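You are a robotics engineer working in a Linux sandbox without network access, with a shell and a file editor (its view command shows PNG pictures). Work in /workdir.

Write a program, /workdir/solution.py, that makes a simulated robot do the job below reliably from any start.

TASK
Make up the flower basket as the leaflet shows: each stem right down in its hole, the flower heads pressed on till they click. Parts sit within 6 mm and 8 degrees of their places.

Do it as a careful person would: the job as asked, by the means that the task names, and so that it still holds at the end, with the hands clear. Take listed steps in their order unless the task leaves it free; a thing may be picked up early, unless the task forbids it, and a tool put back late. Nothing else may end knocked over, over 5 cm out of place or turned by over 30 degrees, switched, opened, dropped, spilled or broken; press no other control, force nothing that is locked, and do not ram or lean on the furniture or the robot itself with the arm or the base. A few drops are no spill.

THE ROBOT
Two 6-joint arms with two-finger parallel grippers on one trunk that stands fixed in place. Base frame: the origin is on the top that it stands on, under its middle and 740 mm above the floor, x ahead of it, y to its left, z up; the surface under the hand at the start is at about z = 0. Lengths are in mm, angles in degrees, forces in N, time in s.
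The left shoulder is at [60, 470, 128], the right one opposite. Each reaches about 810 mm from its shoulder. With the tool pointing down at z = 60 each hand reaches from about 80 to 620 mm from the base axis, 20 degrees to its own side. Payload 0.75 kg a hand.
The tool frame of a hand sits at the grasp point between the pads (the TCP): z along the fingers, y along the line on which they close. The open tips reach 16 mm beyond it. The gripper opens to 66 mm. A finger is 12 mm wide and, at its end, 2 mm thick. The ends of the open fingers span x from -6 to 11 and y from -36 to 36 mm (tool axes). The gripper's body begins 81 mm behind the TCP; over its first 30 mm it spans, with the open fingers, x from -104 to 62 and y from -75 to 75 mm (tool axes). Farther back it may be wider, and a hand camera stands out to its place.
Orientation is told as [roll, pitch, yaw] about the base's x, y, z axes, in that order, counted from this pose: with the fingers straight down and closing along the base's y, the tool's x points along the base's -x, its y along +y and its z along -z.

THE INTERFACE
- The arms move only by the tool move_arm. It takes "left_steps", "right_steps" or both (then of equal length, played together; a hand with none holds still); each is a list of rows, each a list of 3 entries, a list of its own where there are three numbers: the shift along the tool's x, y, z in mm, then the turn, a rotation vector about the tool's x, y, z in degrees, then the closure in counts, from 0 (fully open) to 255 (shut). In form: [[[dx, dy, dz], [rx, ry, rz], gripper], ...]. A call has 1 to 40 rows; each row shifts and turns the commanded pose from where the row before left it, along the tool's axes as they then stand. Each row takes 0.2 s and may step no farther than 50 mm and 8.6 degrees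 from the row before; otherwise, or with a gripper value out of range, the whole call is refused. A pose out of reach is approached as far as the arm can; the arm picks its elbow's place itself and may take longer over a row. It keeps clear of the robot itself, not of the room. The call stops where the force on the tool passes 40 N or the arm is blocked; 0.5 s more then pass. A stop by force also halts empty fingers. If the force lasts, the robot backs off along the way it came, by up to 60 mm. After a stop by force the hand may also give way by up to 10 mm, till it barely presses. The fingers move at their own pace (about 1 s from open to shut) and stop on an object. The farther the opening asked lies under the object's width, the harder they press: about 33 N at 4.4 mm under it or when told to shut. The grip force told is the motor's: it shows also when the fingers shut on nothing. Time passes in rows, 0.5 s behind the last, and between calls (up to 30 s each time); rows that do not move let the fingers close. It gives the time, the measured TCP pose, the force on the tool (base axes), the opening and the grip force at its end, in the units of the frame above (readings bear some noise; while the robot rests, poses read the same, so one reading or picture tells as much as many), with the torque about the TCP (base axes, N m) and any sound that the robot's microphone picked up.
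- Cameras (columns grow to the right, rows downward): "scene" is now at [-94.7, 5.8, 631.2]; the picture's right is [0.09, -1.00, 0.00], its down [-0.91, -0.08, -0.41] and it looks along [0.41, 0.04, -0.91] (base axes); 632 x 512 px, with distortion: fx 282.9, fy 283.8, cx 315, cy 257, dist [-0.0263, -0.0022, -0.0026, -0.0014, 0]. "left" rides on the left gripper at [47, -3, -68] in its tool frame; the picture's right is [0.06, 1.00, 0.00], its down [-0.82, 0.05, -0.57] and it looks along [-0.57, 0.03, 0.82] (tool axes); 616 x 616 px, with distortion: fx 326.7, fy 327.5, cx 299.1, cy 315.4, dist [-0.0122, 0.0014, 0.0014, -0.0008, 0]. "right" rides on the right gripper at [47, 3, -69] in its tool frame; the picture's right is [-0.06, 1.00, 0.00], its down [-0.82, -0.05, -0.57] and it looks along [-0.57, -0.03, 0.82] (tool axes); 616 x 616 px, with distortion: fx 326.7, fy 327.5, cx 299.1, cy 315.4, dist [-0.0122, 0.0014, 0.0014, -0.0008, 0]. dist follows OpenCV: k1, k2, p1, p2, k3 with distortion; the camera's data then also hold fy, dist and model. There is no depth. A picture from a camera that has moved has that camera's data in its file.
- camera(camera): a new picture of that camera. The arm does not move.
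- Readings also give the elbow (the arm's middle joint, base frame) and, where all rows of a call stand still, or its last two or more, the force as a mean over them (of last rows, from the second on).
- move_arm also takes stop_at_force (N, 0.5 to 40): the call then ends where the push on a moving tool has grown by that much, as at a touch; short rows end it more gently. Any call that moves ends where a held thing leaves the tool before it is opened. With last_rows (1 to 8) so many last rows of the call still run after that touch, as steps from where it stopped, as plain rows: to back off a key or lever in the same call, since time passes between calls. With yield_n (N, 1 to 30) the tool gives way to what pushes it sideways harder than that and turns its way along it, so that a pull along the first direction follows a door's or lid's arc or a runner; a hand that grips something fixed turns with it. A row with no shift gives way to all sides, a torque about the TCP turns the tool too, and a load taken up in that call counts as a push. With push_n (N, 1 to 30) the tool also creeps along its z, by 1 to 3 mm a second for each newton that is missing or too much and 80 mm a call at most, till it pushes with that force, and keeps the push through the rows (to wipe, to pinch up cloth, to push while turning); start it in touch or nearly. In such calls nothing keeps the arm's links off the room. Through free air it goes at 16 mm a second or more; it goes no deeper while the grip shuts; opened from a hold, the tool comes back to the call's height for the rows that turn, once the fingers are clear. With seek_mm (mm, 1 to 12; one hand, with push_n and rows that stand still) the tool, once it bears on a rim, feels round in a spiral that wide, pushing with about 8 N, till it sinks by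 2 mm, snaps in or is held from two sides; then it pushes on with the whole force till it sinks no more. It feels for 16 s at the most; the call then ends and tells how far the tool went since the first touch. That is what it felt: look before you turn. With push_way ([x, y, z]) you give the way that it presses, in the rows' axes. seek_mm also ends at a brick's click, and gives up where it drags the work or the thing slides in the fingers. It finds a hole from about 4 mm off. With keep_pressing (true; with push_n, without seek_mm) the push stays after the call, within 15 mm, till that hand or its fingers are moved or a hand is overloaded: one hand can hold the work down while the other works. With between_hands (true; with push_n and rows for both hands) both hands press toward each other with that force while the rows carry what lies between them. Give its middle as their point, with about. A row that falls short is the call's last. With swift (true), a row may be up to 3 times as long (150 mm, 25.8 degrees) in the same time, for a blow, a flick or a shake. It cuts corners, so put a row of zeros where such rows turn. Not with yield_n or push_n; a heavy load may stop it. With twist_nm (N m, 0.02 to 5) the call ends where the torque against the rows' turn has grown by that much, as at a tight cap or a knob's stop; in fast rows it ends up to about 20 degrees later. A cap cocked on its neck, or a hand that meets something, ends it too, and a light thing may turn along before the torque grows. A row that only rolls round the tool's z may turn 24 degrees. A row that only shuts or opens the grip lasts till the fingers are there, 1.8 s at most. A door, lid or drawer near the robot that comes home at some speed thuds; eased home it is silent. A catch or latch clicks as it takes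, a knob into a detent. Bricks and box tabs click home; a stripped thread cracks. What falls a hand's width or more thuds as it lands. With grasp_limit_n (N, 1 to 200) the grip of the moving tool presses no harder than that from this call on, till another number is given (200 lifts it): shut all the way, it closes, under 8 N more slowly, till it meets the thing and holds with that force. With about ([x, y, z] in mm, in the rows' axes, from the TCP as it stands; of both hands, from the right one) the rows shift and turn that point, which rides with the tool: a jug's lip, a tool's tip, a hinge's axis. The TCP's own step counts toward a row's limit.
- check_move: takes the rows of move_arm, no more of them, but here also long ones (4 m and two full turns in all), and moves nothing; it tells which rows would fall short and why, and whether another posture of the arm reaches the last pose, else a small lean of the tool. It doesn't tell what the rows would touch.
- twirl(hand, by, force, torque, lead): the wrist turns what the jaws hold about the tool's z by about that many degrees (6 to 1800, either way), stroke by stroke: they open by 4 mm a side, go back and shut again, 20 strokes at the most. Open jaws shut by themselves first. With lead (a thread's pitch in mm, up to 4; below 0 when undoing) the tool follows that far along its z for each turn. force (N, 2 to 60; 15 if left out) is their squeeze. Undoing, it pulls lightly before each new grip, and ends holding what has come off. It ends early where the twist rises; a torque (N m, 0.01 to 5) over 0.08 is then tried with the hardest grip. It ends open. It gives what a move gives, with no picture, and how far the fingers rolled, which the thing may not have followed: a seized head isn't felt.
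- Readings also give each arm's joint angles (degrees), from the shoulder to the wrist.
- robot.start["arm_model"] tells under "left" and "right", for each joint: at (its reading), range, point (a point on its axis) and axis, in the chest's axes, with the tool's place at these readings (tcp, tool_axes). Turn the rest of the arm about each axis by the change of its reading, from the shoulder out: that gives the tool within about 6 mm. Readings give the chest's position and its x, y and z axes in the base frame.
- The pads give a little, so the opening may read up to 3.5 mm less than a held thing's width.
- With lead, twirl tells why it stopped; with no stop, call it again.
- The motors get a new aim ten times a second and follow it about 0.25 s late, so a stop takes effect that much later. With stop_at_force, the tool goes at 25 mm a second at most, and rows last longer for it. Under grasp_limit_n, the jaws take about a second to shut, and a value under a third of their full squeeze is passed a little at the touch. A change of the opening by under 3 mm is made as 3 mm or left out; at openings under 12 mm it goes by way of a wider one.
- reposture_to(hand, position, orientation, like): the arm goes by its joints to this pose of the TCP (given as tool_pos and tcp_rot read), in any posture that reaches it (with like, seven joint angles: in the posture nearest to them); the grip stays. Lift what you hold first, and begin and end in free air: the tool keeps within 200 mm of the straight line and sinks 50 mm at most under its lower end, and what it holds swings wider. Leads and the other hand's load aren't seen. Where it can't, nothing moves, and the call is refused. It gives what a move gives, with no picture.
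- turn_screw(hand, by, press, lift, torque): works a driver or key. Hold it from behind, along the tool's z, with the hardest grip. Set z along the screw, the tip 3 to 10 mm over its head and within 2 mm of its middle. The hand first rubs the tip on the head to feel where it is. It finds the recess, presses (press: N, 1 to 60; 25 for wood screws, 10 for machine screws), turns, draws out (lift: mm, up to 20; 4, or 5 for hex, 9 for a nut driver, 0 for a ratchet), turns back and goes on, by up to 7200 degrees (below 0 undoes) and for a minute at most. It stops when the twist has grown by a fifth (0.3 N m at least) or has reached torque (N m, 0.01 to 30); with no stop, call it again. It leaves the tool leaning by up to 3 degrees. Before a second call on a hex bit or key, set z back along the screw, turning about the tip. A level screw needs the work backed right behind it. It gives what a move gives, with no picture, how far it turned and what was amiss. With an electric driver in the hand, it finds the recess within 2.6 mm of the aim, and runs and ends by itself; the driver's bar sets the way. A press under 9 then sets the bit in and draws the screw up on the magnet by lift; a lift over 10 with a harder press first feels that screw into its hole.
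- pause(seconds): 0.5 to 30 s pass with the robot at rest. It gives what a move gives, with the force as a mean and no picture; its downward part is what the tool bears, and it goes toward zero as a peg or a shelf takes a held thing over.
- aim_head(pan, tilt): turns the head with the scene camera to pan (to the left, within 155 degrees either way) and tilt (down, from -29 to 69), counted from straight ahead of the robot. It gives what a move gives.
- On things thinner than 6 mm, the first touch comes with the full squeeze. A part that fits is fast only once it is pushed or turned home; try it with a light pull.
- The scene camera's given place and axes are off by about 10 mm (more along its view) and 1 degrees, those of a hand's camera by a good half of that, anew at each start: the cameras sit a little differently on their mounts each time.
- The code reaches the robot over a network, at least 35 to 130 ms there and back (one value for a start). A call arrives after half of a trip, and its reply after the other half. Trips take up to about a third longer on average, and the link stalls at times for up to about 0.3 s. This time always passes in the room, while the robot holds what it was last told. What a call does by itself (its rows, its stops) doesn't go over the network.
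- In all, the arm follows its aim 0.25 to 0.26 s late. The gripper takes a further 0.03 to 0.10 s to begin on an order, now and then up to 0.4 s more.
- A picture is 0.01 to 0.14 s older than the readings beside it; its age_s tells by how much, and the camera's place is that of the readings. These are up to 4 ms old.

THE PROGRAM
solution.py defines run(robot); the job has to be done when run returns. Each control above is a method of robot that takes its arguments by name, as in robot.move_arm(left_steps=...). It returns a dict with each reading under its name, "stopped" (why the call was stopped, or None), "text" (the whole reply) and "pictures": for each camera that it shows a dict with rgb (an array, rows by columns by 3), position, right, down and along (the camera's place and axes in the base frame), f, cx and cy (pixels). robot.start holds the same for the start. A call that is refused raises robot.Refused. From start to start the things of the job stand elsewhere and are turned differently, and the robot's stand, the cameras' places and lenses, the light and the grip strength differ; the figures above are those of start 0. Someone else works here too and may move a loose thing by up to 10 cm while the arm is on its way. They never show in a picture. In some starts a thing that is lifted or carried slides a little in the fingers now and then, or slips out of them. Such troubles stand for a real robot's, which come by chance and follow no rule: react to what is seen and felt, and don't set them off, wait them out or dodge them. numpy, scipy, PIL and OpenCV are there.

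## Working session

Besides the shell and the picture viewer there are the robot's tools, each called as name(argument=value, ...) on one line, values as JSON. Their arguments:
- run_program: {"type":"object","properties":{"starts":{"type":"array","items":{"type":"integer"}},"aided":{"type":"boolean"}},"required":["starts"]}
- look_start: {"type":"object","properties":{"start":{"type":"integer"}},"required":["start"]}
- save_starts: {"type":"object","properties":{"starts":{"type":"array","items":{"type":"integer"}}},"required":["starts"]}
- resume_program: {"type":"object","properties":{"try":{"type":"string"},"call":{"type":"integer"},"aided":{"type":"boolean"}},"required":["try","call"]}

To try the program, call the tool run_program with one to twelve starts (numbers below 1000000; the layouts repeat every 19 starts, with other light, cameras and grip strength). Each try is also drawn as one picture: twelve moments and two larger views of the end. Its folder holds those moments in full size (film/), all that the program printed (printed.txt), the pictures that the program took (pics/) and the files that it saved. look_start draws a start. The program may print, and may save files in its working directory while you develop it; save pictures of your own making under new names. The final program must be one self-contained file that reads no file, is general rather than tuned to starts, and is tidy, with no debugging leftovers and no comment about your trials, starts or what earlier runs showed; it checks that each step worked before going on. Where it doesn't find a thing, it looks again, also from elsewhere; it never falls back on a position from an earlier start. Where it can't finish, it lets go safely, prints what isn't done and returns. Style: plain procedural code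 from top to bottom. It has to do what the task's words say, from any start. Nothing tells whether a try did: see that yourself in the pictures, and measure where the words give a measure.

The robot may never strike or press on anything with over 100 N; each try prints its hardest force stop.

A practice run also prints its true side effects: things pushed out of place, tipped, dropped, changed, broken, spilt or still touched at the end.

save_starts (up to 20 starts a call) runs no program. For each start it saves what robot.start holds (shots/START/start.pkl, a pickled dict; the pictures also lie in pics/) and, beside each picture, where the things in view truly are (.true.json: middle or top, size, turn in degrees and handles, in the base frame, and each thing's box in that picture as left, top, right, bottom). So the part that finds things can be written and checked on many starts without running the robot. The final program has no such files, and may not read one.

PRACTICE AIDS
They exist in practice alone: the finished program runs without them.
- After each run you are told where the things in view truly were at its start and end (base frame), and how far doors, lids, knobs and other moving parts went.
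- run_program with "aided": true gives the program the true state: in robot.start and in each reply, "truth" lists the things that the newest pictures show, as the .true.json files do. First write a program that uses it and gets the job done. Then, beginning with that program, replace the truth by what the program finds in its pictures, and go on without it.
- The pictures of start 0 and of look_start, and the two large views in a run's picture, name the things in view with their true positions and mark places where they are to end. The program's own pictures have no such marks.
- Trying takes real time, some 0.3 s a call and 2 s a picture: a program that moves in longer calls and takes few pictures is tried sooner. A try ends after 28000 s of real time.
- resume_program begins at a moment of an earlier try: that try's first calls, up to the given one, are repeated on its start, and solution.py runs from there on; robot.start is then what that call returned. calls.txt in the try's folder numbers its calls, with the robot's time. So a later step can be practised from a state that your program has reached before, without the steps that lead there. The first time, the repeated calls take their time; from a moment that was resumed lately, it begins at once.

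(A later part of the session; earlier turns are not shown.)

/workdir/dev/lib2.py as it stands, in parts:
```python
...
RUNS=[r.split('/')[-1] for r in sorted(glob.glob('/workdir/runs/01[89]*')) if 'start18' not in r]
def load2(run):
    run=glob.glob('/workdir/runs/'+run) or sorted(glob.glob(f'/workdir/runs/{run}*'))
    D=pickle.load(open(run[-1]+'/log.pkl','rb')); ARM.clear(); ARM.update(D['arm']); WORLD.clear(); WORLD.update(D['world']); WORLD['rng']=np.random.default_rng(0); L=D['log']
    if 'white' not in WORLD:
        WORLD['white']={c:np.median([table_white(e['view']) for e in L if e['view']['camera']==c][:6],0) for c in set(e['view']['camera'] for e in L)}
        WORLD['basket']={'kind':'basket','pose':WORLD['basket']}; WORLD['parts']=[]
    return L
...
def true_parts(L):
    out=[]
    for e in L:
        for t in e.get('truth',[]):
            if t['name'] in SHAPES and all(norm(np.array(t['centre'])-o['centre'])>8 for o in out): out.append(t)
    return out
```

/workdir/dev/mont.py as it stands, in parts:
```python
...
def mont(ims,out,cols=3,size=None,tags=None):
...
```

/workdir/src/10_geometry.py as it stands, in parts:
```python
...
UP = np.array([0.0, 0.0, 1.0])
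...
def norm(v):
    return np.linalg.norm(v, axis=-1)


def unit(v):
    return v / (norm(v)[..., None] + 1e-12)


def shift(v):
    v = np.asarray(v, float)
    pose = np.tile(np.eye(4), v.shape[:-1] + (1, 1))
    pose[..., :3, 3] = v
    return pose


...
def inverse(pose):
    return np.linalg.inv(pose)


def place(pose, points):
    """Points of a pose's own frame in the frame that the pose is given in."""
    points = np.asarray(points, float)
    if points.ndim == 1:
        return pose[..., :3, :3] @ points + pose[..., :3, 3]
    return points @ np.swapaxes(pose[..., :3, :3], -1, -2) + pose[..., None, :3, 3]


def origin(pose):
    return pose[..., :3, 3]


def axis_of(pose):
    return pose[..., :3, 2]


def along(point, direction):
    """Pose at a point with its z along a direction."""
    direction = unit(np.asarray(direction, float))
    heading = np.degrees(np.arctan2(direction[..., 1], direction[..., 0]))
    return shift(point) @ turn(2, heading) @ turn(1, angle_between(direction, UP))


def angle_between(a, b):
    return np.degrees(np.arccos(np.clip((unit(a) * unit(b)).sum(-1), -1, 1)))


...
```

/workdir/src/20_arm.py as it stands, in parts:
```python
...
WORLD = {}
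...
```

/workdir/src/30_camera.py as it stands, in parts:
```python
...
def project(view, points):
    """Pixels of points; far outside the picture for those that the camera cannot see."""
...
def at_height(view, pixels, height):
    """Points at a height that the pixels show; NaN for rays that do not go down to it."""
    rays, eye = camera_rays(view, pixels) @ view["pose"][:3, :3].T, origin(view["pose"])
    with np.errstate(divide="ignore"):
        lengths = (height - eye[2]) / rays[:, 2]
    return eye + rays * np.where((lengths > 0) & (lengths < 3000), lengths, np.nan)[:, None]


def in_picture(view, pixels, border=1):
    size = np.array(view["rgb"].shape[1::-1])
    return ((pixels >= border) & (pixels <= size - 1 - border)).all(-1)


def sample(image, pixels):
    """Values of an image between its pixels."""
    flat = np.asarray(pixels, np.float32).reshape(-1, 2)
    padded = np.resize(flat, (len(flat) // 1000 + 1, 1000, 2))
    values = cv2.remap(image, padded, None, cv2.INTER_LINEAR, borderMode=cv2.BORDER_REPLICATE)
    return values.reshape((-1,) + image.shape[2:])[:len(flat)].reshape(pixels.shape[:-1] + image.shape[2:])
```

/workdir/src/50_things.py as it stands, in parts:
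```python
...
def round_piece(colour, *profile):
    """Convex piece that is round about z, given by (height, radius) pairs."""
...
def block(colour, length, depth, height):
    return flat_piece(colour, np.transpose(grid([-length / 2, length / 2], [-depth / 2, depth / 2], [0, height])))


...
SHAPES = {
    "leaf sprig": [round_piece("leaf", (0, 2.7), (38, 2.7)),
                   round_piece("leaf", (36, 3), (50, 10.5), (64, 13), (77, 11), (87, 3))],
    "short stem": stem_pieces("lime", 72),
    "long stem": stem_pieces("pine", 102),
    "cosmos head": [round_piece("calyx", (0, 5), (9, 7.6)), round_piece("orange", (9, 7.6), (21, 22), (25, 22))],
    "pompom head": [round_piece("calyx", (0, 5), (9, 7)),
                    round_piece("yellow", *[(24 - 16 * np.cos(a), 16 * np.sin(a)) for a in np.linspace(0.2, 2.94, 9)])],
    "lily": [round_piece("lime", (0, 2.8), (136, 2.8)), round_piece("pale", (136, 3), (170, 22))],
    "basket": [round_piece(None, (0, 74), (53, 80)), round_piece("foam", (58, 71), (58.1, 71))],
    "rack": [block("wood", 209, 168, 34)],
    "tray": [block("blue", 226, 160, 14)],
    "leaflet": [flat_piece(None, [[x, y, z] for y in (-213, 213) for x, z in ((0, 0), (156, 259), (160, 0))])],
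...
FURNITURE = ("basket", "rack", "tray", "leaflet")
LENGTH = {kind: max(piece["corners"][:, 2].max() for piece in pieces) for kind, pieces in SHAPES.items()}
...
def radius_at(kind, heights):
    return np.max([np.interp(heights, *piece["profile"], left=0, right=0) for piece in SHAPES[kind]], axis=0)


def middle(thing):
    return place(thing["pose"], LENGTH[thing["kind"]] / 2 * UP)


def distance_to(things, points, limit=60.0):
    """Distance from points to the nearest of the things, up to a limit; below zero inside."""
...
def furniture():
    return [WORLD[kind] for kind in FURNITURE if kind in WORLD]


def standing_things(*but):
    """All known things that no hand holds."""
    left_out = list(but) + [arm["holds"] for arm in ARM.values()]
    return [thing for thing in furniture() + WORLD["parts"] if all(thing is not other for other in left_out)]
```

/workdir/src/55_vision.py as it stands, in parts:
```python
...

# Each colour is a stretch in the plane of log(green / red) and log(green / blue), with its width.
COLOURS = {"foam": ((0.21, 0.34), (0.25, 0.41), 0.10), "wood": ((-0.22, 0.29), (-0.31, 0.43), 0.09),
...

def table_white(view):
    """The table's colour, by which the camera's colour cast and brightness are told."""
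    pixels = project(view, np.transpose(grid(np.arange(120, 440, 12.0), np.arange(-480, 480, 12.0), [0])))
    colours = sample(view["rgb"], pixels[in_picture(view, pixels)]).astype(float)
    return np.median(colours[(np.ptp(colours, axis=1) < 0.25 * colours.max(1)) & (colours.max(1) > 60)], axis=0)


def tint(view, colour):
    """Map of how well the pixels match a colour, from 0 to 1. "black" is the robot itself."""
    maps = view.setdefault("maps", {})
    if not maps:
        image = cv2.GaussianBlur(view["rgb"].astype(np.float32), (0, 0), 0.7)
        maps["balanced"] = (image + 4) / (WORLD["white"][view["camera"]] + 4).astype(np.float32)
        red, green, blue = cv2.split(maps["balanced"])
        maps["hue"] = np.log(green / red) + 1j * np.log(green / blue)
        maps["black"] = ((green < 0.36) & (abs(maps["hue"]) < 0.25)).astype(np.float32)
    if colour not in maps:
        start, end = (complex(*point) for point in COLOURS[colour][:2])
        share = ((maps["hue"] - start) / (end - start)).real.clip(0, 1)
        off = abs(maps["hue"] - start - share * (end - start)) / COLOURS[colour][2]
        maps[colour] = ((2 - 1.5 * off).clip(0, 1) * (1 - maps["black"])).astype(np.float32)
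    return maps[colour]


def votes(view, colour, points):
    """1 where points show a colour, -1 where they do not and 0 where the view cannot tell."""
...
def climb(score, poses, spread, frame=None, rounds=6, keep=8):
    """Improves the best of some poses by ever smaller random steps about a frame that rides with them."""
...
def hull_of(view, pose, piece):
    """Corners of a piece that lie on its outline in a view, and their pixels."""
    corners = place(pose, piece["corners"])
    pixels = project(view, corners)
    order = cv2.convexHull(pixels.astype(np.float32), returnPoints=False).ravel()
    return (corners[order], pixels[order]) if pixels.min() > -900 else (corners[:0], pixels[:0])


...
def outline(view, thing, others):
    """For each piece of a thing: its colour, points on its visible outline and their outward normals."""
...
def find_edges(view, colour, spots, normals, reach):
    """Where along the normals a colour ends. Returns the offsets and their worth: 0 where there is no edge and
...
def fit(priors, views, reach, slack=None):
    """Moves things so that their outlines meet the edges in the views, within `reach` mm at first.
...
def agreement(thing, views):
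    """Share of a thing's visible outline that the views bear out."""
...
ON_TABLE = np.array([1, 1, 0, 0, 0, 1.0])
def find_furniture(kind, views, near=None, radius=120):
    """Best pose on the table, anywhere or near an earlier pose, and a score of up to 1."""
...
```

View /tmp/m.png

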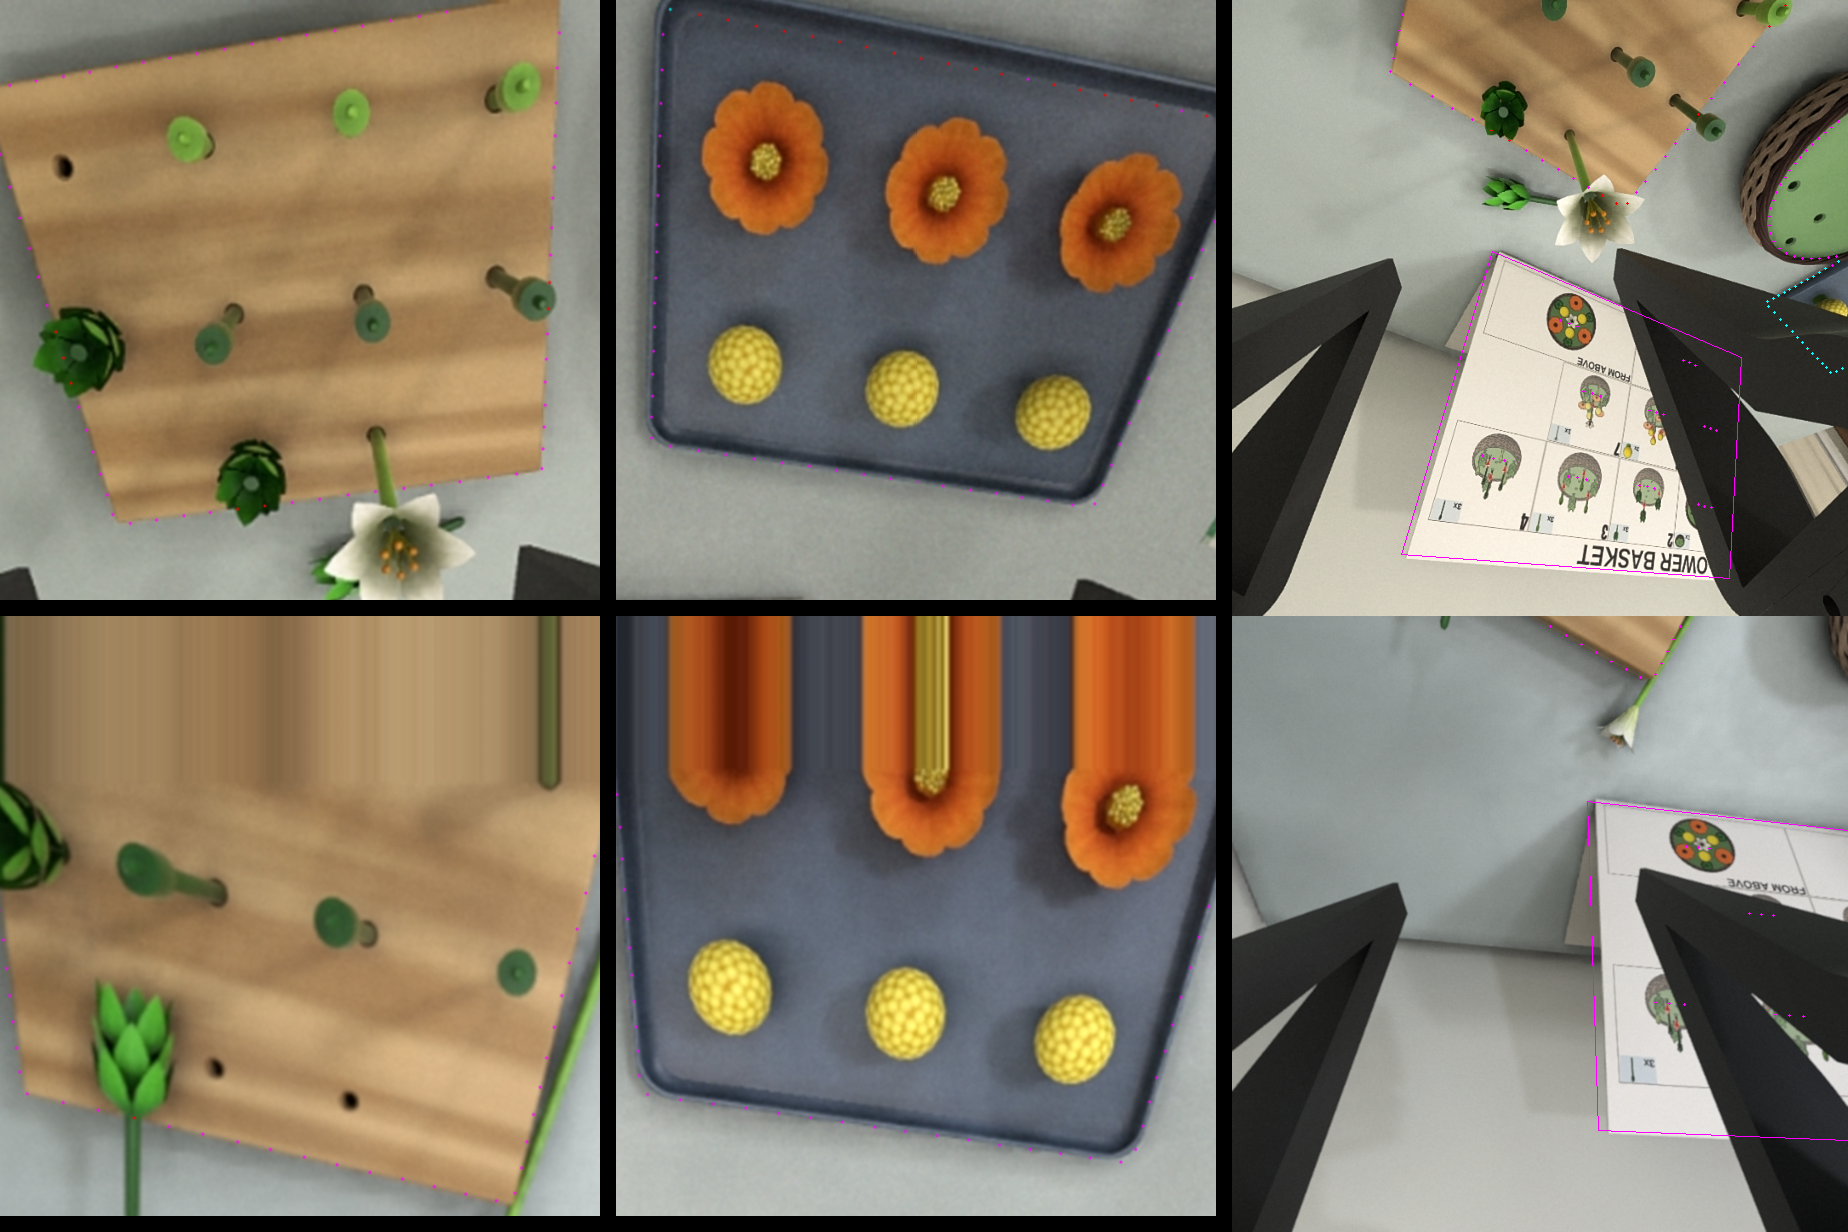

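```bash
cd /workdir; python - <<'E'
s=open('src/50_things.py').read()
s=s.replace('round_piece("leaf", (0, 2.7), (38, 2.7))','round_piece("pine", (0, 2.7), (38, 2.7))').replace('block("blue", 226, 160, 14)','block("blue", 226, 168, 14)')
open('src/50_things.py','w').write(s)
s=open('src/55_vision.py').read()
s=s.replace('226, 160','226, 168')
s+='''

# ---------------------------------------------------------------- finding the parts

# Heights along each part's axis at which its colour is probed; the first is its most telling spot.
PROBES = {"leaf sprig": [62, 4, 14, 24, 33, 48, 76], "short stem": [63, 4, 16, 28, 40, 50, 70],
          "long stem": [93, 4, 20, 36, 52, 68, 82, 100], "cosmos head": [21, 3, 15],
          "pompom head": [24, 3, 17, 31], "lily": [70, 4, 20, 36, 53, 87, 104, 120, 132, 158]}
# Where the parts are laid out, in the frame of the rack or the tray.
SLOTS = {"leaf sprig": ("rack", [(82.5, -58), (82.5, 0), (27.5, 58)]), "lily": ("rack", [(-27.5, 58)]),
         "short stem": ("rack", [(-82.5, -58), (-27.5, -58), (27.5, -58)]),
         "long stem": ("rack", [(-82.5, 0), (-27.5, 0), (27.5, 0)]),
         "cosmos head": ("tray", [(-70, -37), (0, -37), (70, -37)]),
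         "pompom head": ("tray", [(-70, 37), (0, 37), (70, 37)])}
SLOT_LEVEL = 4.0


def colour_at(kind, height):
    return [piece["colour"] for piece in SHAPES[kind] if piece["profile"][0][0] <= height][-1]


def likeness(kind, poses, views, above=0):
    """How much the views look like a part at each of the poses, up to 1. The part counts from a height on."""
    heights = [height for height in PROBES[kind] if height >= above]
    total = 0
    for view in views:
        side = unit(np.cross(axis_of(poses), origin(poses) - origin(view["pose"])))
        for height, radius in zip(heights, radius_at(kind, heights)):
            ways = np.array([0, -0.5 * radius, 0.5 * radius, -1.15 * radius - 3.5, 1.15 * radius + 3.5])
            points = place(poses, height * UP)[:, None] + side[:, None] * ways[:, None]
            total = total + votes(view, colour_at(kind, height), points) @ [0.3, 0.15, 0.15, -0.2, -0.2]
        ends = [(LENGTH[kind] + 6, LENGTH[kind])] + [(-5, 0)] * (above == 0)
        for beyond, height in ends:
            total = total - 0.3 * votes(view, colour_at(kind, height), place(poses, beyond * UP))
    return total / len(views) / (len(heights) + 0.3 * len(ends))


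def settle(part, views, frame, spread, above=0):
    """Fits a part to views from a rough pose. It may shift and turn about a frame by about the spread."""
    start, spread = part["pose"], np.asarray(spread, float)
    riding = inverse(start) @ frame

    def score(poses):
        moved = norm(place(poses, PROBES[part["kind"]][0] * UP) - place(start, PROBES[part["kind"]][0] * UP))
        bent = angle_between(axis_of(poses), axis_of(start))
        return likeness(part["kind"], poses, views, above) - 0.02 * (moved / max(spread[:3])) ** 2 \\
            - 0.02 * (bent / max(spread[3:])) ** 2

    part["pose"] = climb(score, start[None], spread, riding, rounds=4)[0]
    fit([(part, part["pose"] @ riding, spread)], views, 3)
    return agreement(part, views)


def in_slot(kind, pose, views):
    """The part that stands in a slot, or None."""
    part = {"kind": kind, "pose": pose, "depth": 30 * (SLOTS[kind][0] == "rack")}
    spread = [3, 3, 0.7, 1.2, 1.2, 0] if part["depth"] else [6, 6, 0.7, 1, 1, 0]
    good = settle(part, views, pose @ shift(part["depth"] * UP), spread, part["depth"] and 34)
    return part if good > 0.55 else None


def mark_explained(view):
    """Blanks out the known parts, so that they are not found again."""
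    mask = np.zeros(view["rgb"].shape[:2], np.uint8)
    for part in WORLD["parts"]:
        for piece in SHAPES[part["kind"]]:
            pixels = hull_of(view, part["pose"], piece)[1]
            if len(pixels):
                cv2.fillConvexPoly(mask, pixels.round().astype(np.int32), 1)
    view["explained"] = cv2.dilate(mask, np.ones((5, 5), np.uint8))
    view["maps"] = {key: image for key, image in view.get("maps", {}).items() if not key.startswith("votes")}


def loose_pixels(view, kind):
    """Pixels of a part's main colour that no known part accounts for."""
    mask = (tint(view, colour_at(kind, PROBES[kind][0])) > 0.8) & (view["explained"] == 0)
    return np.argwhere(ndimage.binary_opening(mask, np.ones((2, 2))))[:, ::-1]


def search(kind, views):
    """A part of a kind, lying any way, that is not yet known; or None."""
    rng, main = WORLD["rng"], PROBES[kind][0]
    for view in views:
        mark_explained(view)
    anchors = []
    for view in views:
        pixels = rng.permutation(loose_pixels(view, kind))[:400]
        anchors += [at_height(view, pixels, height) for height in np.arange(3, 150, 3.0)]
    anchors = np.concatenate(anchors)
    anchors = anchors[~np.isnan(anchors[:, 0])]
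    support = sum(votes(view, colour_at(kind, main), anchors) for view in views)
    anchors, support = anchors[support > 1.5], support[support > 1.5]
    free = (distance_to(furniture(), anchors) > 0) & (distance_to([WORLD["leaflet"]], anchors) > 7)
    if not free.any():
        return None
    anchors = anchors[free][np.argsort(-support[free] + rng.random(free.sum()))[:500]]

    def score(poses):
        ends = place(poses, np.outer([3, main, LENGTH[kind] - 3], UP))[..., 2]
        return likeness(kind, poses, views) - 0.05 * np.maximum(0, [1, radius_at(kind, main) - 4, 1] - ends).sum(1)

    offsets = rng.uniform(10, 130, 40000) if kind == "lily" else rng.normal(main, 5, 40000)
    poses = along(rng.choice(anchors, 40000), rng.normal(size=(40000, 3))) @ shift(-offsets[:, None] * UP)
    scores, found = score(poses), []
    for _ in range(4):
        best = poses[np.argmax(scores)]
        same = (norm(origin(poses) - origin(best)) < 25) & (angle_between(axis_of(poses), axis_of(best)) < 45)
        pose = climb(score, poses[same][np.argsort(-scores[same])[:8]], [3, 3, 8, 9, 9, 0], shift(main * UP), 7)[0]
        part, scores[same] = {"kind": kind, "pose": pose, "depth": 0}, -9
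        fit([(part, pose @ shift(main * UP), np.array([4, 4, 4, 8, 8, 0]))], views, 3)
        found.append((agreement(part, views) + score(part["pose"][None])[0], part))
    worth, part = max(found, key=lambda pair: pair[0])
    part["worth"] = worth
    return part if worth > 0.9 else None
'''
open('src/55_vision.py','w').write(s)
E
cat > dev/g2.py <<'E'
exec(open('dev/lib2.py').read())
ims=[]; ST={}; CO={}
def furnish(L):
    S=[e['view'] for e in L if e['tag']=='scene']
    for k in FURNITURE[1:]: WORLD[k]={'kind':k,'pose':find_furniture(k,S)[0]}
    for k,c in (('rack','right'),('tray','left')):
        V=[e['view'] for e in L if e['tag']=='survey' and e['view']['camera']==c]
        p,s=find_furniture(k,V,WORLD[k]['pose'],30); WORLD[k]['pose']=p; fit([(WORLD[k],p,ON_TABLE*8)],V,8)
    WORLD['leaflet']['pose']=find_furniture('leaflet',[e['view'] for e in L if e['tag']!='scene'][::2],WORLD['leaflet']['pose'],30)[0]
def stats(part,V):
    for v in V:
        sc=v['focal'][0]/norm(middle(part)-origin(v['pose']))
        for colour,pts,n in outline(v,part,standing_things(part)):
            s=project(v,pts); o,w=find_edges(v,colour,s,n,3*sc); loc=place(inverse(part['pose']),pts)
            for a,b,c in zip(loc[:,2],o/sc,w): ST.setdefault((part['kind'],colour,int(a//8*8)),[]).append(b if c>0 else np.nan if c==0 else np.inf)
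            CO.setdefault((part['kind'],colour),[]).extend(sample(np.dstack([tint(v,'hue').real,tint(v,'hue').imag,tint(v,'balanced')[...,1]]),(s-n*2.2*sc)[w==w]))
if __name__=='__main__':
  for r in RUNS:
    L=load2(r); furnish(L); T=true_parts(L); t0=time.time(); out=r[4:]+'\n'
    VV={k:[e['view'] for e in L if e['tag'] in('survey','close') and e['view']['camera']==c] for k,c in (('rack','right'),('tray','left'))}
    E=[]
    for kind,(where,slots) in SLOTS.items():
        for x,y in slots:
            p=in_slot(kind,WORLD[where]['pose']@shift([x,y,4]),VV[where][:3])
            if p: WORLD['parts'].append(p)
    for kind,(where,slots) in SLOTS.items():
        for n in range(len(slots)-sum(p['kind']==kind for p in WORLD['parts'])):
            p=search(kind,VV[where])
            if p: WORLD['parts'].append(p)
            else: out+=f' MISSING {kind}'
    for p in WORLD['parts']:
        t=min([t for t in T if t['name']==p['kind']],key=lambda t:norm(middle(p)-t['centre'])); e=middle(p)-t['centre']; tilt=angle_between(axis_of(p['pose']),UP)
        V=VV[SLOTS[p['kind']][0]]; stats(p,V); E.append(agreement(p,V[:3]))
        if 'worth' in p or norm(e)>9 or t['tilt']>10: out+=f"   {p['kind']} {t['centre']} err {e.round(1)} tilt {tilt:.0f}/{t['tilt']} worth {p.get('worth',0):.2f}\n"
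    print(out,' min agree %.2f'%min(E),f'{time.time()-t0:.1f}s')
  for k in sorted(ST):
    a=np.array(ST[k]); a=a[~np.isinf(a)]
    if len(a)>40: print(k,'%.2f'%np.nanmedian(a),'found %.2f'%np.mean(a==a),end=' | ')
  print()
  for k in CO: print(k,np.percentile(CO[k],[10,50,90],axis=0).T.round(2).tolist())
E
python dev/g2.py
```

```text
start0
 MISSING leaf sprig MISSING long stem MISSING long stem MISSING long stem   pompom head [357.0, 283.0, 24.0] err [ -1.7 -75.9  -0.9] tilt 0/0 worth 0.00
   short stem [267.0, -198.0, 44.0] err [-7.9 -0.4 -2.1] tilt 9/0 worth 1.00
  min agree 0.51 8.7s
start1
 MISSING short stem MISSING long stem MISSING long stem MISSING long stem   pompom head [295.0, 221.0, 24.0] err [ -1.  -64.8  -0.7] tilt 0/0 worth 0.00
   leaf sprig [320.0, -361.0, 50.0] err [-0.8  4.8 -2.8] tilt 91/94 worth 1.26
   lily [341.0, -193.0, 12.0] err [ 5.4  1.4 -0.7] tilt 83/84 worth 1.12
  min agree 0.62 8.3s
start10
 MISSING long stem MISSING long stem MISSING long stem   pompom head [299.0, 272.0, 24.0] err [ 12.  -64.9   1.1] tilt 0/0 worth 0.00
   leaf sprig [345.0, -336.0, 10.0] err [ 3.7 -0.9  1.5] tilt 80/80 worth 1.20
   short stem [203.0, -137.0, 44.0] err [61.   3.7 27.3] tilt 19/0 worth 0.94
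  min agree 0.46 6.4s
start11
 MISSING long stem MISSING long stem MISSING long stem   leaf sprig [337.0, -388.0, 48.0] err [9.7 3.2 0.1] tilt 0/0 worth 0.00
   leaf sprig [385.0, -325.0, 48.0] err [9.2 4.3 0.7] tilt 2/0 worth 0.00
   lily [376.0, -271.0, 89.0] err [ 7.5  5.3 -1.4] tilt 1/1 worth 0.00
   short stem [253.0, -235.0, 44.0] err [ 8.2  4.5 -1.2] tilt 0/0 worth 0.00
   short stem [262.0, -289.0, 44.0] err [ 8.3  4.1 -0.4] tilt 0/0 worth 0.00
   short stem [271.0, -343.0, 44.0] err [8.7 4.1 0.5] tilt 0/0 worth 0.00
   pompom head [355.0, 161.0, 24.0] err [  8.  -65.3  -1.9] tilt 0/0 worth 0.00
   leaf sprig [431.0, -404.0, 10.0] err [11.   7.7 -0.4] tilt 81/80 worth 1.64
  min agree 0.66 5.4s
start3
 MISSING long stem MISSING long stem MISSING long stem   leaf sprig [306.0, -312.0, 50.0] err [ 0.5 10.4 -2.7] tilt 0/94 worth 0.00
   pompom head [365.0, 267.0, 24.0] err [  4.  -74.4  -0.4] tilt 0/0 worth 0.00
   leaf sprig [436.0, -298.0, 10.0] err [-0.8 -1.3 -2.6] tilt 83/80 worth 1.67
  min agree 0.59 8.4s
start4
 MISSING long stem MISSING long stem   pompom head [360.0, 284.0, 24.0] err [  0.1 -70.6   1.2] tilt 0/0 worth 0.00
   leaf sprig [419.0, -327.0, 10.0] err [-5.   3.4 -1.1] tilt 81/80 worth 1.43
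   leaf sprig [248.0, -291.0, 50.0] err [-3.8  2.2 -2.3] tilt 96/94 worth 1.14
   lily [396.0, -28.0, 12.0] err [-4.   4.1 -0.1] tilt 86/84 worth 1.46
   long stem [325.0, -132.0, 59.0] err [ 56.  674.6 -39.8] tilt 108/0 worth 0.92
  min agree 0.57 11.7s
start5
 MISSING long stem MISSING long stem MISSING long stem   pompom head [360.0, 282.0, 24.0] err [  4.1 -68.3   1.2] tilt 0/0 worth 0.00
   leaf sprig [514.0, -125.0, 10.0] err [ 1.1  5.9 -1.8] tilt 82/80 worth 1.42
  min agree 0.71 7.1s
start6
 MISSING leaf sprig MISSING long stem MISSING long stem MISSING long stem   pompom head [363.0, 215.0, 24.0] err [ -4.3 -69.6  -1.9] tilt 0/0 worth 0.00
   leaf sprig [555.0, -232.0, 11.0] err [-4.3 -2.3  0.2] tilt 82/83 worth 1.39
   lily [446.0, -194.0, 12.0] err [-2.1  3.7 -3.2] tilt 85/84 worth 1.80
  min agree 0.71 14.6s
start7
 MISSING long stem MISSING long stem MISSING long stem   pompom head [344.0, 273.0, 24.0] err [  9.9 -70.3  -1.1] tilt 0/0 worth 0.00
   leaf sprig [379.0, -291.0, 50.0] err [ 0.8 -0.4 -1.8] tilt 93/94 worth 1.58
  min agree 0.77 6.2s
start9
 MISSING long stem MISSING long stem MISSING long stem   pompom head [356.0, 180.0, 24.0] err [ -1.  -70.5  -0.6] tilt 0/0 worth 0.00
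   leaf sprig [436.0, -195.0, 10.0] err [ 1.2 -4.8  0.6] tilt 83/80 worth 1.40
  min agree 0.72 7.5s
start14
 MISSING long stem MISSING long stem MISSING long stem   leaf sprig [250.0, -297.0, 44.0] err [ 15.3 -14.4   4.1] tilt 1/79 worth 0.00
   pompom head [342.0, 294.0, 24.0] err [  4.1 -74.9   2. ] tilt 0/0 worth 0.00
   leaf sprig [438.0, -74.0, 10.0] err [-3.8 -8.1 -0.7] tilt 82/80 worth 1.64
   leaf sprig [352.0, -318.0, 50.0] err [-4.5 -2.6 -1.5] tilt 92/94 worth 1.35
   lily [425.0, -155.0, 12.0] err [-5.1 -4.5  0.5] tilt 84/84 worth 1.80
  min agree 0.57 16.9s
start15
 MISSING long stem MISSING long stem MISSING long stem   pompom head [339.0, 272.0, 24.0] err [ -0.6 -68.5  -1.6] tilt 0/0 worth 0.00
   leaf sprig [434.0, -319.0, 10.0] err [-7.4 -2.3  0.3] tilt 79/80 worth 1.47
   leaf sprig [299.0, -328.0, 50.0] err [-2.7  3.   1.2] tilt 92/94 worth 1.49
  min agree 0.74 10.5s
start16
 MISSING long stem MISSING long stem   pompom head [303.0, 165.0, 24.0] err [ -0.4 -72.9  -0.5] tilt 1/0 worth 0.00
   leaf sprig [350.0, -179.0, 10.0] err [ 0.6 -5.9 -2.4] tilt 83/80 worth 1.57
   leaf sprig [332.0, -395.0, 44.0] err [-2.7 -2.2 -1.3] tilt 78/79 worth 1.37
   leaf sprig [200.0, -390.0, 50.0] err [ 9.9 -3.5 16.2] tilt 149/94 worth 1.06
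  min agree 0.72 8.6s
start17
 MISSING leaf sprig MISSING long stem MISSING long stem MISSING long stem   pompom head [335.0, 265.0, 24.0] err [ 11.9 -70.9  -0.9] tilt 0/0 worth 0.00
   leaf sprig [472.0, -236.0, 44.0] err [-0.2 -1.5 -3.9] tilt 178/180 worth 1.54
  min agree 0.75 8.5s
('cosmos head', 'orange', 16) 0.06 found 1.00 | ('cosmos head', 'orange', 24) 0.77 found 1.00 | ('leaf sprig', 'leaf', 32) -1.46 found 0.91 | ('leaf sprig', 'leaf', 40) -0.04 found 0.98 | ('leaf sprig', 'leaf', 48) 0.16 found 0.93 | ('leaf sprig', 'leaf', 56) -0.03 found 0.97 | ('leaf sprig', 'leaf', 64) 0.17 found 0.96 | ('leaf sprig', 'leaf', 72) 0.97 found 0.91 | ('leaf sprig', 'leaf', 80) 0.11 found 0.51 | ('leaf sprig', 'pine', -8) 0.21 found 0.90 | ('leaf sprig', 'pine', 0) -0.01 found 0.86 | ('leaf sprig', 'pine', 8) -0.05 found 0.91 | ('leaf sprig', 'pine', 16) -0.07 found 0.87 | ('leaf sprig', 'pine', 24) -0.05 found 0.77 | ('leaf sprig', 'pine', 32) -0.08 found 0.81 | ('lily', 'lime', 0) 0.05 found 0.94 | ('lily', 'lime', 8) -0.06 found 0.99 | ('lily', 'lime', 16) -0.05 found 0.95 | ('lily', 'lime', 24) -0.21 found 0.71 | ('lily', 'lime', 32) -0.30 found 0.75 | ('lily', 'lime', 40) -0.33 found 0.86 | ('lily', 'lime', 48) -0.31 found 0.95 | ('lily', 'lime', 56) -0.30 found 0.98 | ('lily', 'lime', 64) -0.31 found 0.99 | ('lily', 'lime', 72) -0.32 found 0.99 | ('lily', 'lime', 80) -0.33 found 0.98 | ('lily', 'lime', 88) -0.30 found 0.99 | ('lily', 'lime', 96) -0.25 found 0.96 | ('lily', 'lime', 104) -0.20 found 0.95 | ('lily', 'lime', 112) -0.14 found 0.96 | ('lily', 'lime', 120) -0.17 found 0.97 | ('lily', 'lime', 128) -0.13 found 0.94 | ('lily', 'pale', 136) -0.04 found 0.85 | ('lily', 'pale', 144) -1.08 found 0.99 | ('lily', 'pale', 152) -1.80 found 0.94 | ('lily', 'pale', 160) -1.58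 found 0.89 | ('lily', 'pale', 168) -2.31 found 0.41 | ('long stem', 'pine', 96) -0.49 found 0.69 | ('pompom head', 'yellow', 8) -0.18 found 1.00 | ('pompom head', 'yellow', 16) -0.16 found 1.00 | ('pompom head', 'yellow', 24) -0.32 found 1.00 | ('pompom head', 'yellow', 32) -0.34 found 1.00 | ('short stem', 'lime', 24) 0.26 found 0.85 | ('short stem', 'lime', 32) -0.14 found 0.98 | ('short stem', 'lime', 40) -0.21 found 0.99 | ('short stem', 'lime', 48) -0.08 found 0.98 | ('short stem', 'lime', 56) -0.47 found 0.98 | ('short stem', 'lime', 64) -0.28 found 0.96 | ('short stem', 'lime', 72) -0.33 found 0.94 | 
('leaf sprig', 'leaf') [[0.1, 0.56, 0.85], [0.37, 1.02, 1.55], [0.26, 0.5, 0.85]]
('lily', 'lime') [[0.03, 0.21, 0.26], [0.6, 0.78, 0.96], [0.56, 0.74, 1.02]]
('lily', 'pale') [[-0.21, -0.02, 0.01], [-0.01, 0.02, 0.32], [0.64, 1.03, 1.38]]
('short stem', 'lime') [[-0.01, 0.15, 0.26], [0.45, 0.77, 1.0], [0.47, 0.78, 1.07]]
('cosmos head', 'orange') [[-0.64, -0.6, -0.53], [0.61, 0.93, 1.07], [0.6, 0.7, 0.8]]
('pompom head', 'yellow') [[-0.15, -0.13, -0.11], [0.64, 0.8, 0.91], [0.87, 1.09, 1.27]]
('leaf sprig', 'pine') [[0.28, 0.38, 0.44], [0.38, 0.49, 0.59], [0.39, 0.49, 0.6]]
('long stem', 'pine') [[-0.1, 0.27, 0.48], [0.28, 0.4, 0.55], [0.27, 0.44, 0.57]]
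```

```bash
cd /workdir; python - <<'E'
s=open('src/55_vision.py').read()
a=s.index('# Each colour is a stretch'); b=s.index('def table_white')
s=s[:a]+'''# Each colour: a stretch in the plane of log(green / red) and log(green / blue), its width, and the most green
# that it may have as a share of the table's.
COLOURS = {"foam": (0.21 + 0.34j, 0.25 + 0.41j, 0.10, 9), "wood": (-0.22 + 0.29j, -0.31 + 0.43j, 0.09, 9),
           "blue": (-0.14j, 0.17 - 0.23j, 0.08, 9), "yellow": (-0.12 + 0.62j, -0.16 + 2j, 0.17, 9),
           "orange": (-0.75 + 0.85j, -0.8 + 2j, 0.36, 9), "lime": (0.17 + 0.7j, 0.3 + 1.3j, 0.21, 9),
           "leaf": (0.5 + 0.8j, 1 + 1.9j, 0.3, 9), "pine": (0.24 + 0.42j, 0.7 + 0.8j, 0.18, 0.68),
           "calyx": (0.2 + 0.7j, 0.4 + 1.3j, 0.25, 9), "pale": (-0.07 + 0.12j, -0.04 + 0.3j, 0.09, 9),
           "print": (0.08 + 0.18j, 0.4 + 0.6j, 0.14, 9)}


'''+s[b:]
s=s.replace('''        start, end = (complex(*point) for point in COLOURS[colour][:2])
''','''        start, end, width, brightest = COLOURS[colour]
''').replace('''/ COLOURS[colour][2]
        maps[colour] = ((2 - 1.5 * off).clip(0, 1) * (1 - maps["black"])).astype(np.float32)''','''/ width
        match = np.minimum(2 - 1.5 * off, 0.5 + 5 * (brightest - maps["balanced"][..., 1])).clip(0, 1)
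        maps[colour] = (match * (1 - maps["black"])).astype(np.float32)''')
open('src/55_vision.py','w').write(s)
E
cat > dev/g3.py <<'E'
exec(open('dev/lib2.py').read())
L=load2('016'); ims=[]
for i in (17,18,39,40,55,56):
    v=L[i]['view']; ims.append(v['rgb'][:460])
for i in (17,18,39,40,55,56):
    v=L[i]['view']; im=np.dstack([tint(v,'calyx')+tint(v,'black')*.25,tint(v,'pine')+tint(v,'black')*.25,tint(v,'foam')+tint(v,'black')*.25]); ims.append((255*im.clip(0,1)).astype(np.uint8)[:460])
mont([ims[k] for k in (0,1,2,6,7,8,3,4,5,9,10,11)],'/tmp/m.png',3)
E
python dev/g3.py
```

```text
(no output)
```

View /tmp/m.png

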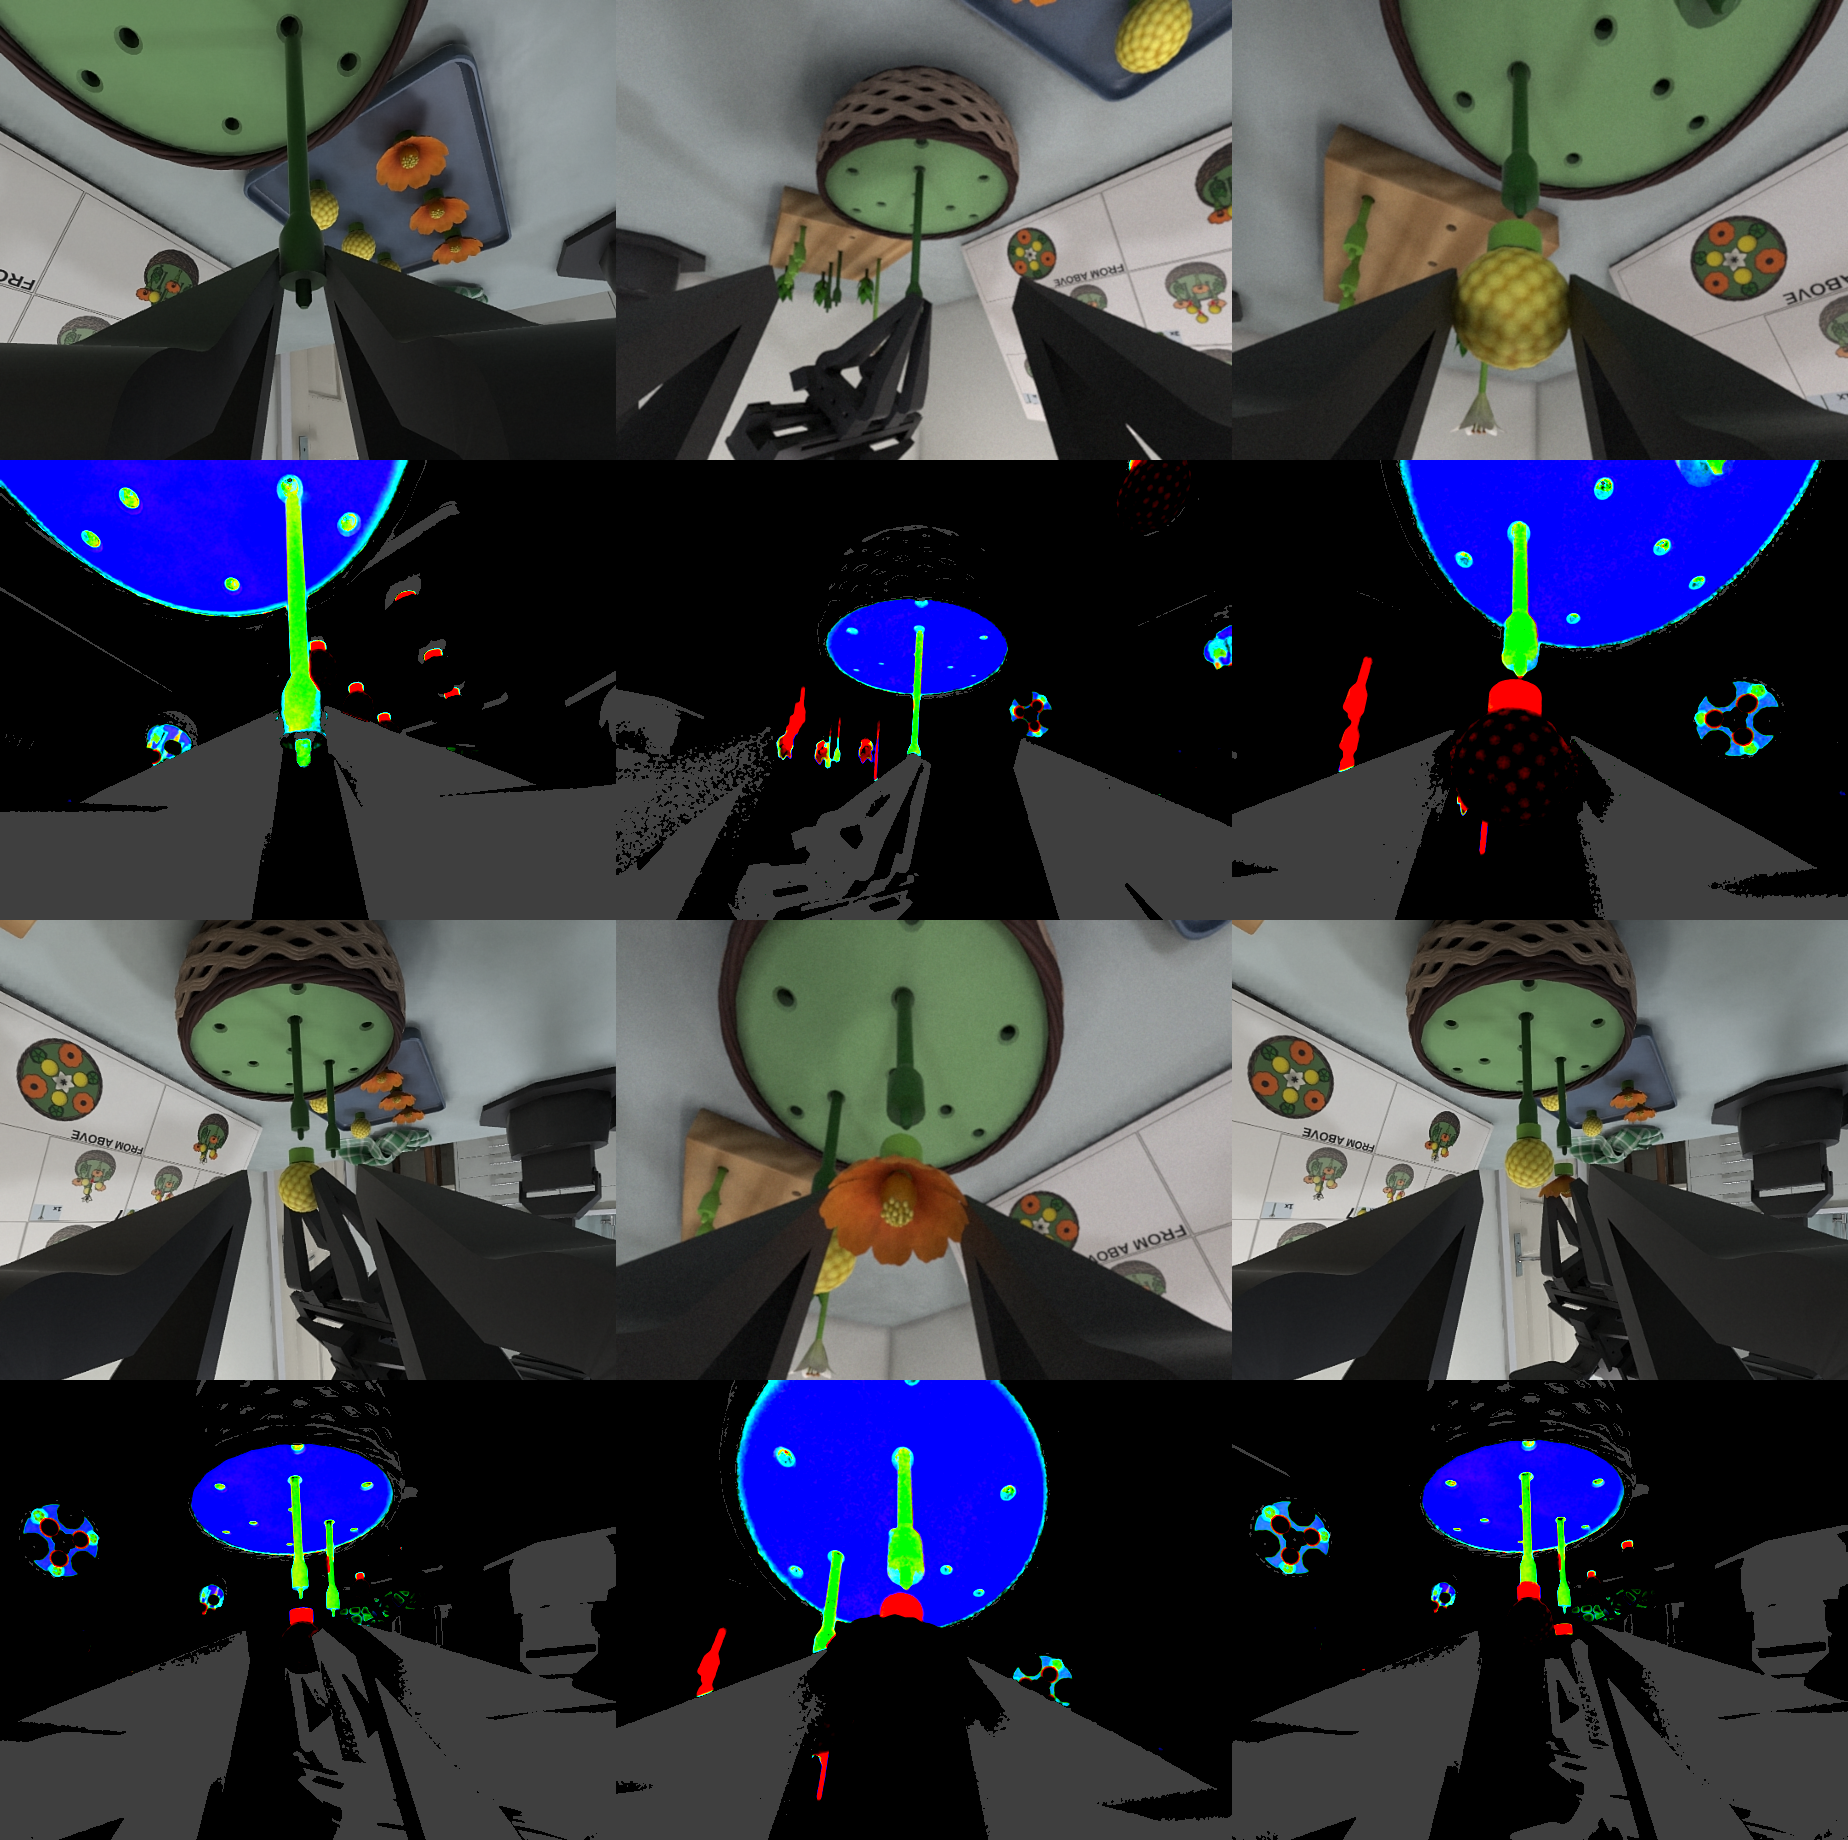

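```bash
cd /workdir; python - <<'E'
s=open('src/55_vision.py').read()
s=s.replace('"calyx": (0.2 + 0.7j, 0.4 + 1.3j, 0.25, 9), ','').replace('"lime": (0.17 + 0.7j, 0.3 + 1.3j, 0.21, 9)','"lime": (0.17 + 0.7j, 0.36 + 1.3j, 0.22, 9)')
open('src/55_vision.py','w').write(s)
s=open('src/50_things.py').read()
s=s.replace('round_piece("calyx", (0, 5), (9, 7.6)), round_piece("orange", (9, 7.6), (21, 22), (25, 22))','round_piece("lime", (0, 7.6), (9, 7.6)), round_piece("orange", (9, 7.6), (20, 22), (25, 22))').replace('round_piece("calyx", (0, 5), (9, 7))','round_piece("lime", (0, 7.6), (9, 7.6))').replace('(36, 3), (50, 10.5), (64, 13), (77, 11), (87, 3)','(38, 3), (50, 10.5), (64, 13), (77, 12), (87, 4)').replace('(170, 22)','(170, 20)')
open('src/50_things.py','w').write(s)
E
cat > dev/g4.py <<'E'
exec(open('dev/lib2.py').read())
ims=[]
for r in RUNS[:12]:
    L=load2(r); v=[e['view'] for e in L if e['tag']=='scene'][0]
    x,y=np.meshgrid(np.arange(950,-150,-6.),np.arange(1000,-1000,-6.),indexing='ij'); px=project(v,np.dstack([x,y,0*x]))
    tint(v,'black'); h=cv2.GaussianBlur(np.dstack([v['maps']['hue'].real,v['maps']['hue'].imag]),(0,0),1.5); d=sample(h,px)
    im=np.dstack([128-d[...,0]*1200,sample(v['maps']['balanced'][...,1],px)*128,128-d[...,1]*1200]).clip(0,255).astype(np.uint8)*in_picture(v,px)[...,None]
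    im=cv2.resize(im.astype(np.uint8),None,fx=1.4,fy=1.4)
    for Y in (-590,590): c=int((1000-Y)/6*1.4); cv2.line(im,(c,0),(c,300),(255,255,255))
    c=int((950-700)/6*1.4); cv2.line(im,(0,c),(500,c),(255,255,255)); ims.append(im)
mont(ims,'/tmp/m.png',3,tags=RUNS)
E
python dev/g4.py
```

```text
(no output)
```

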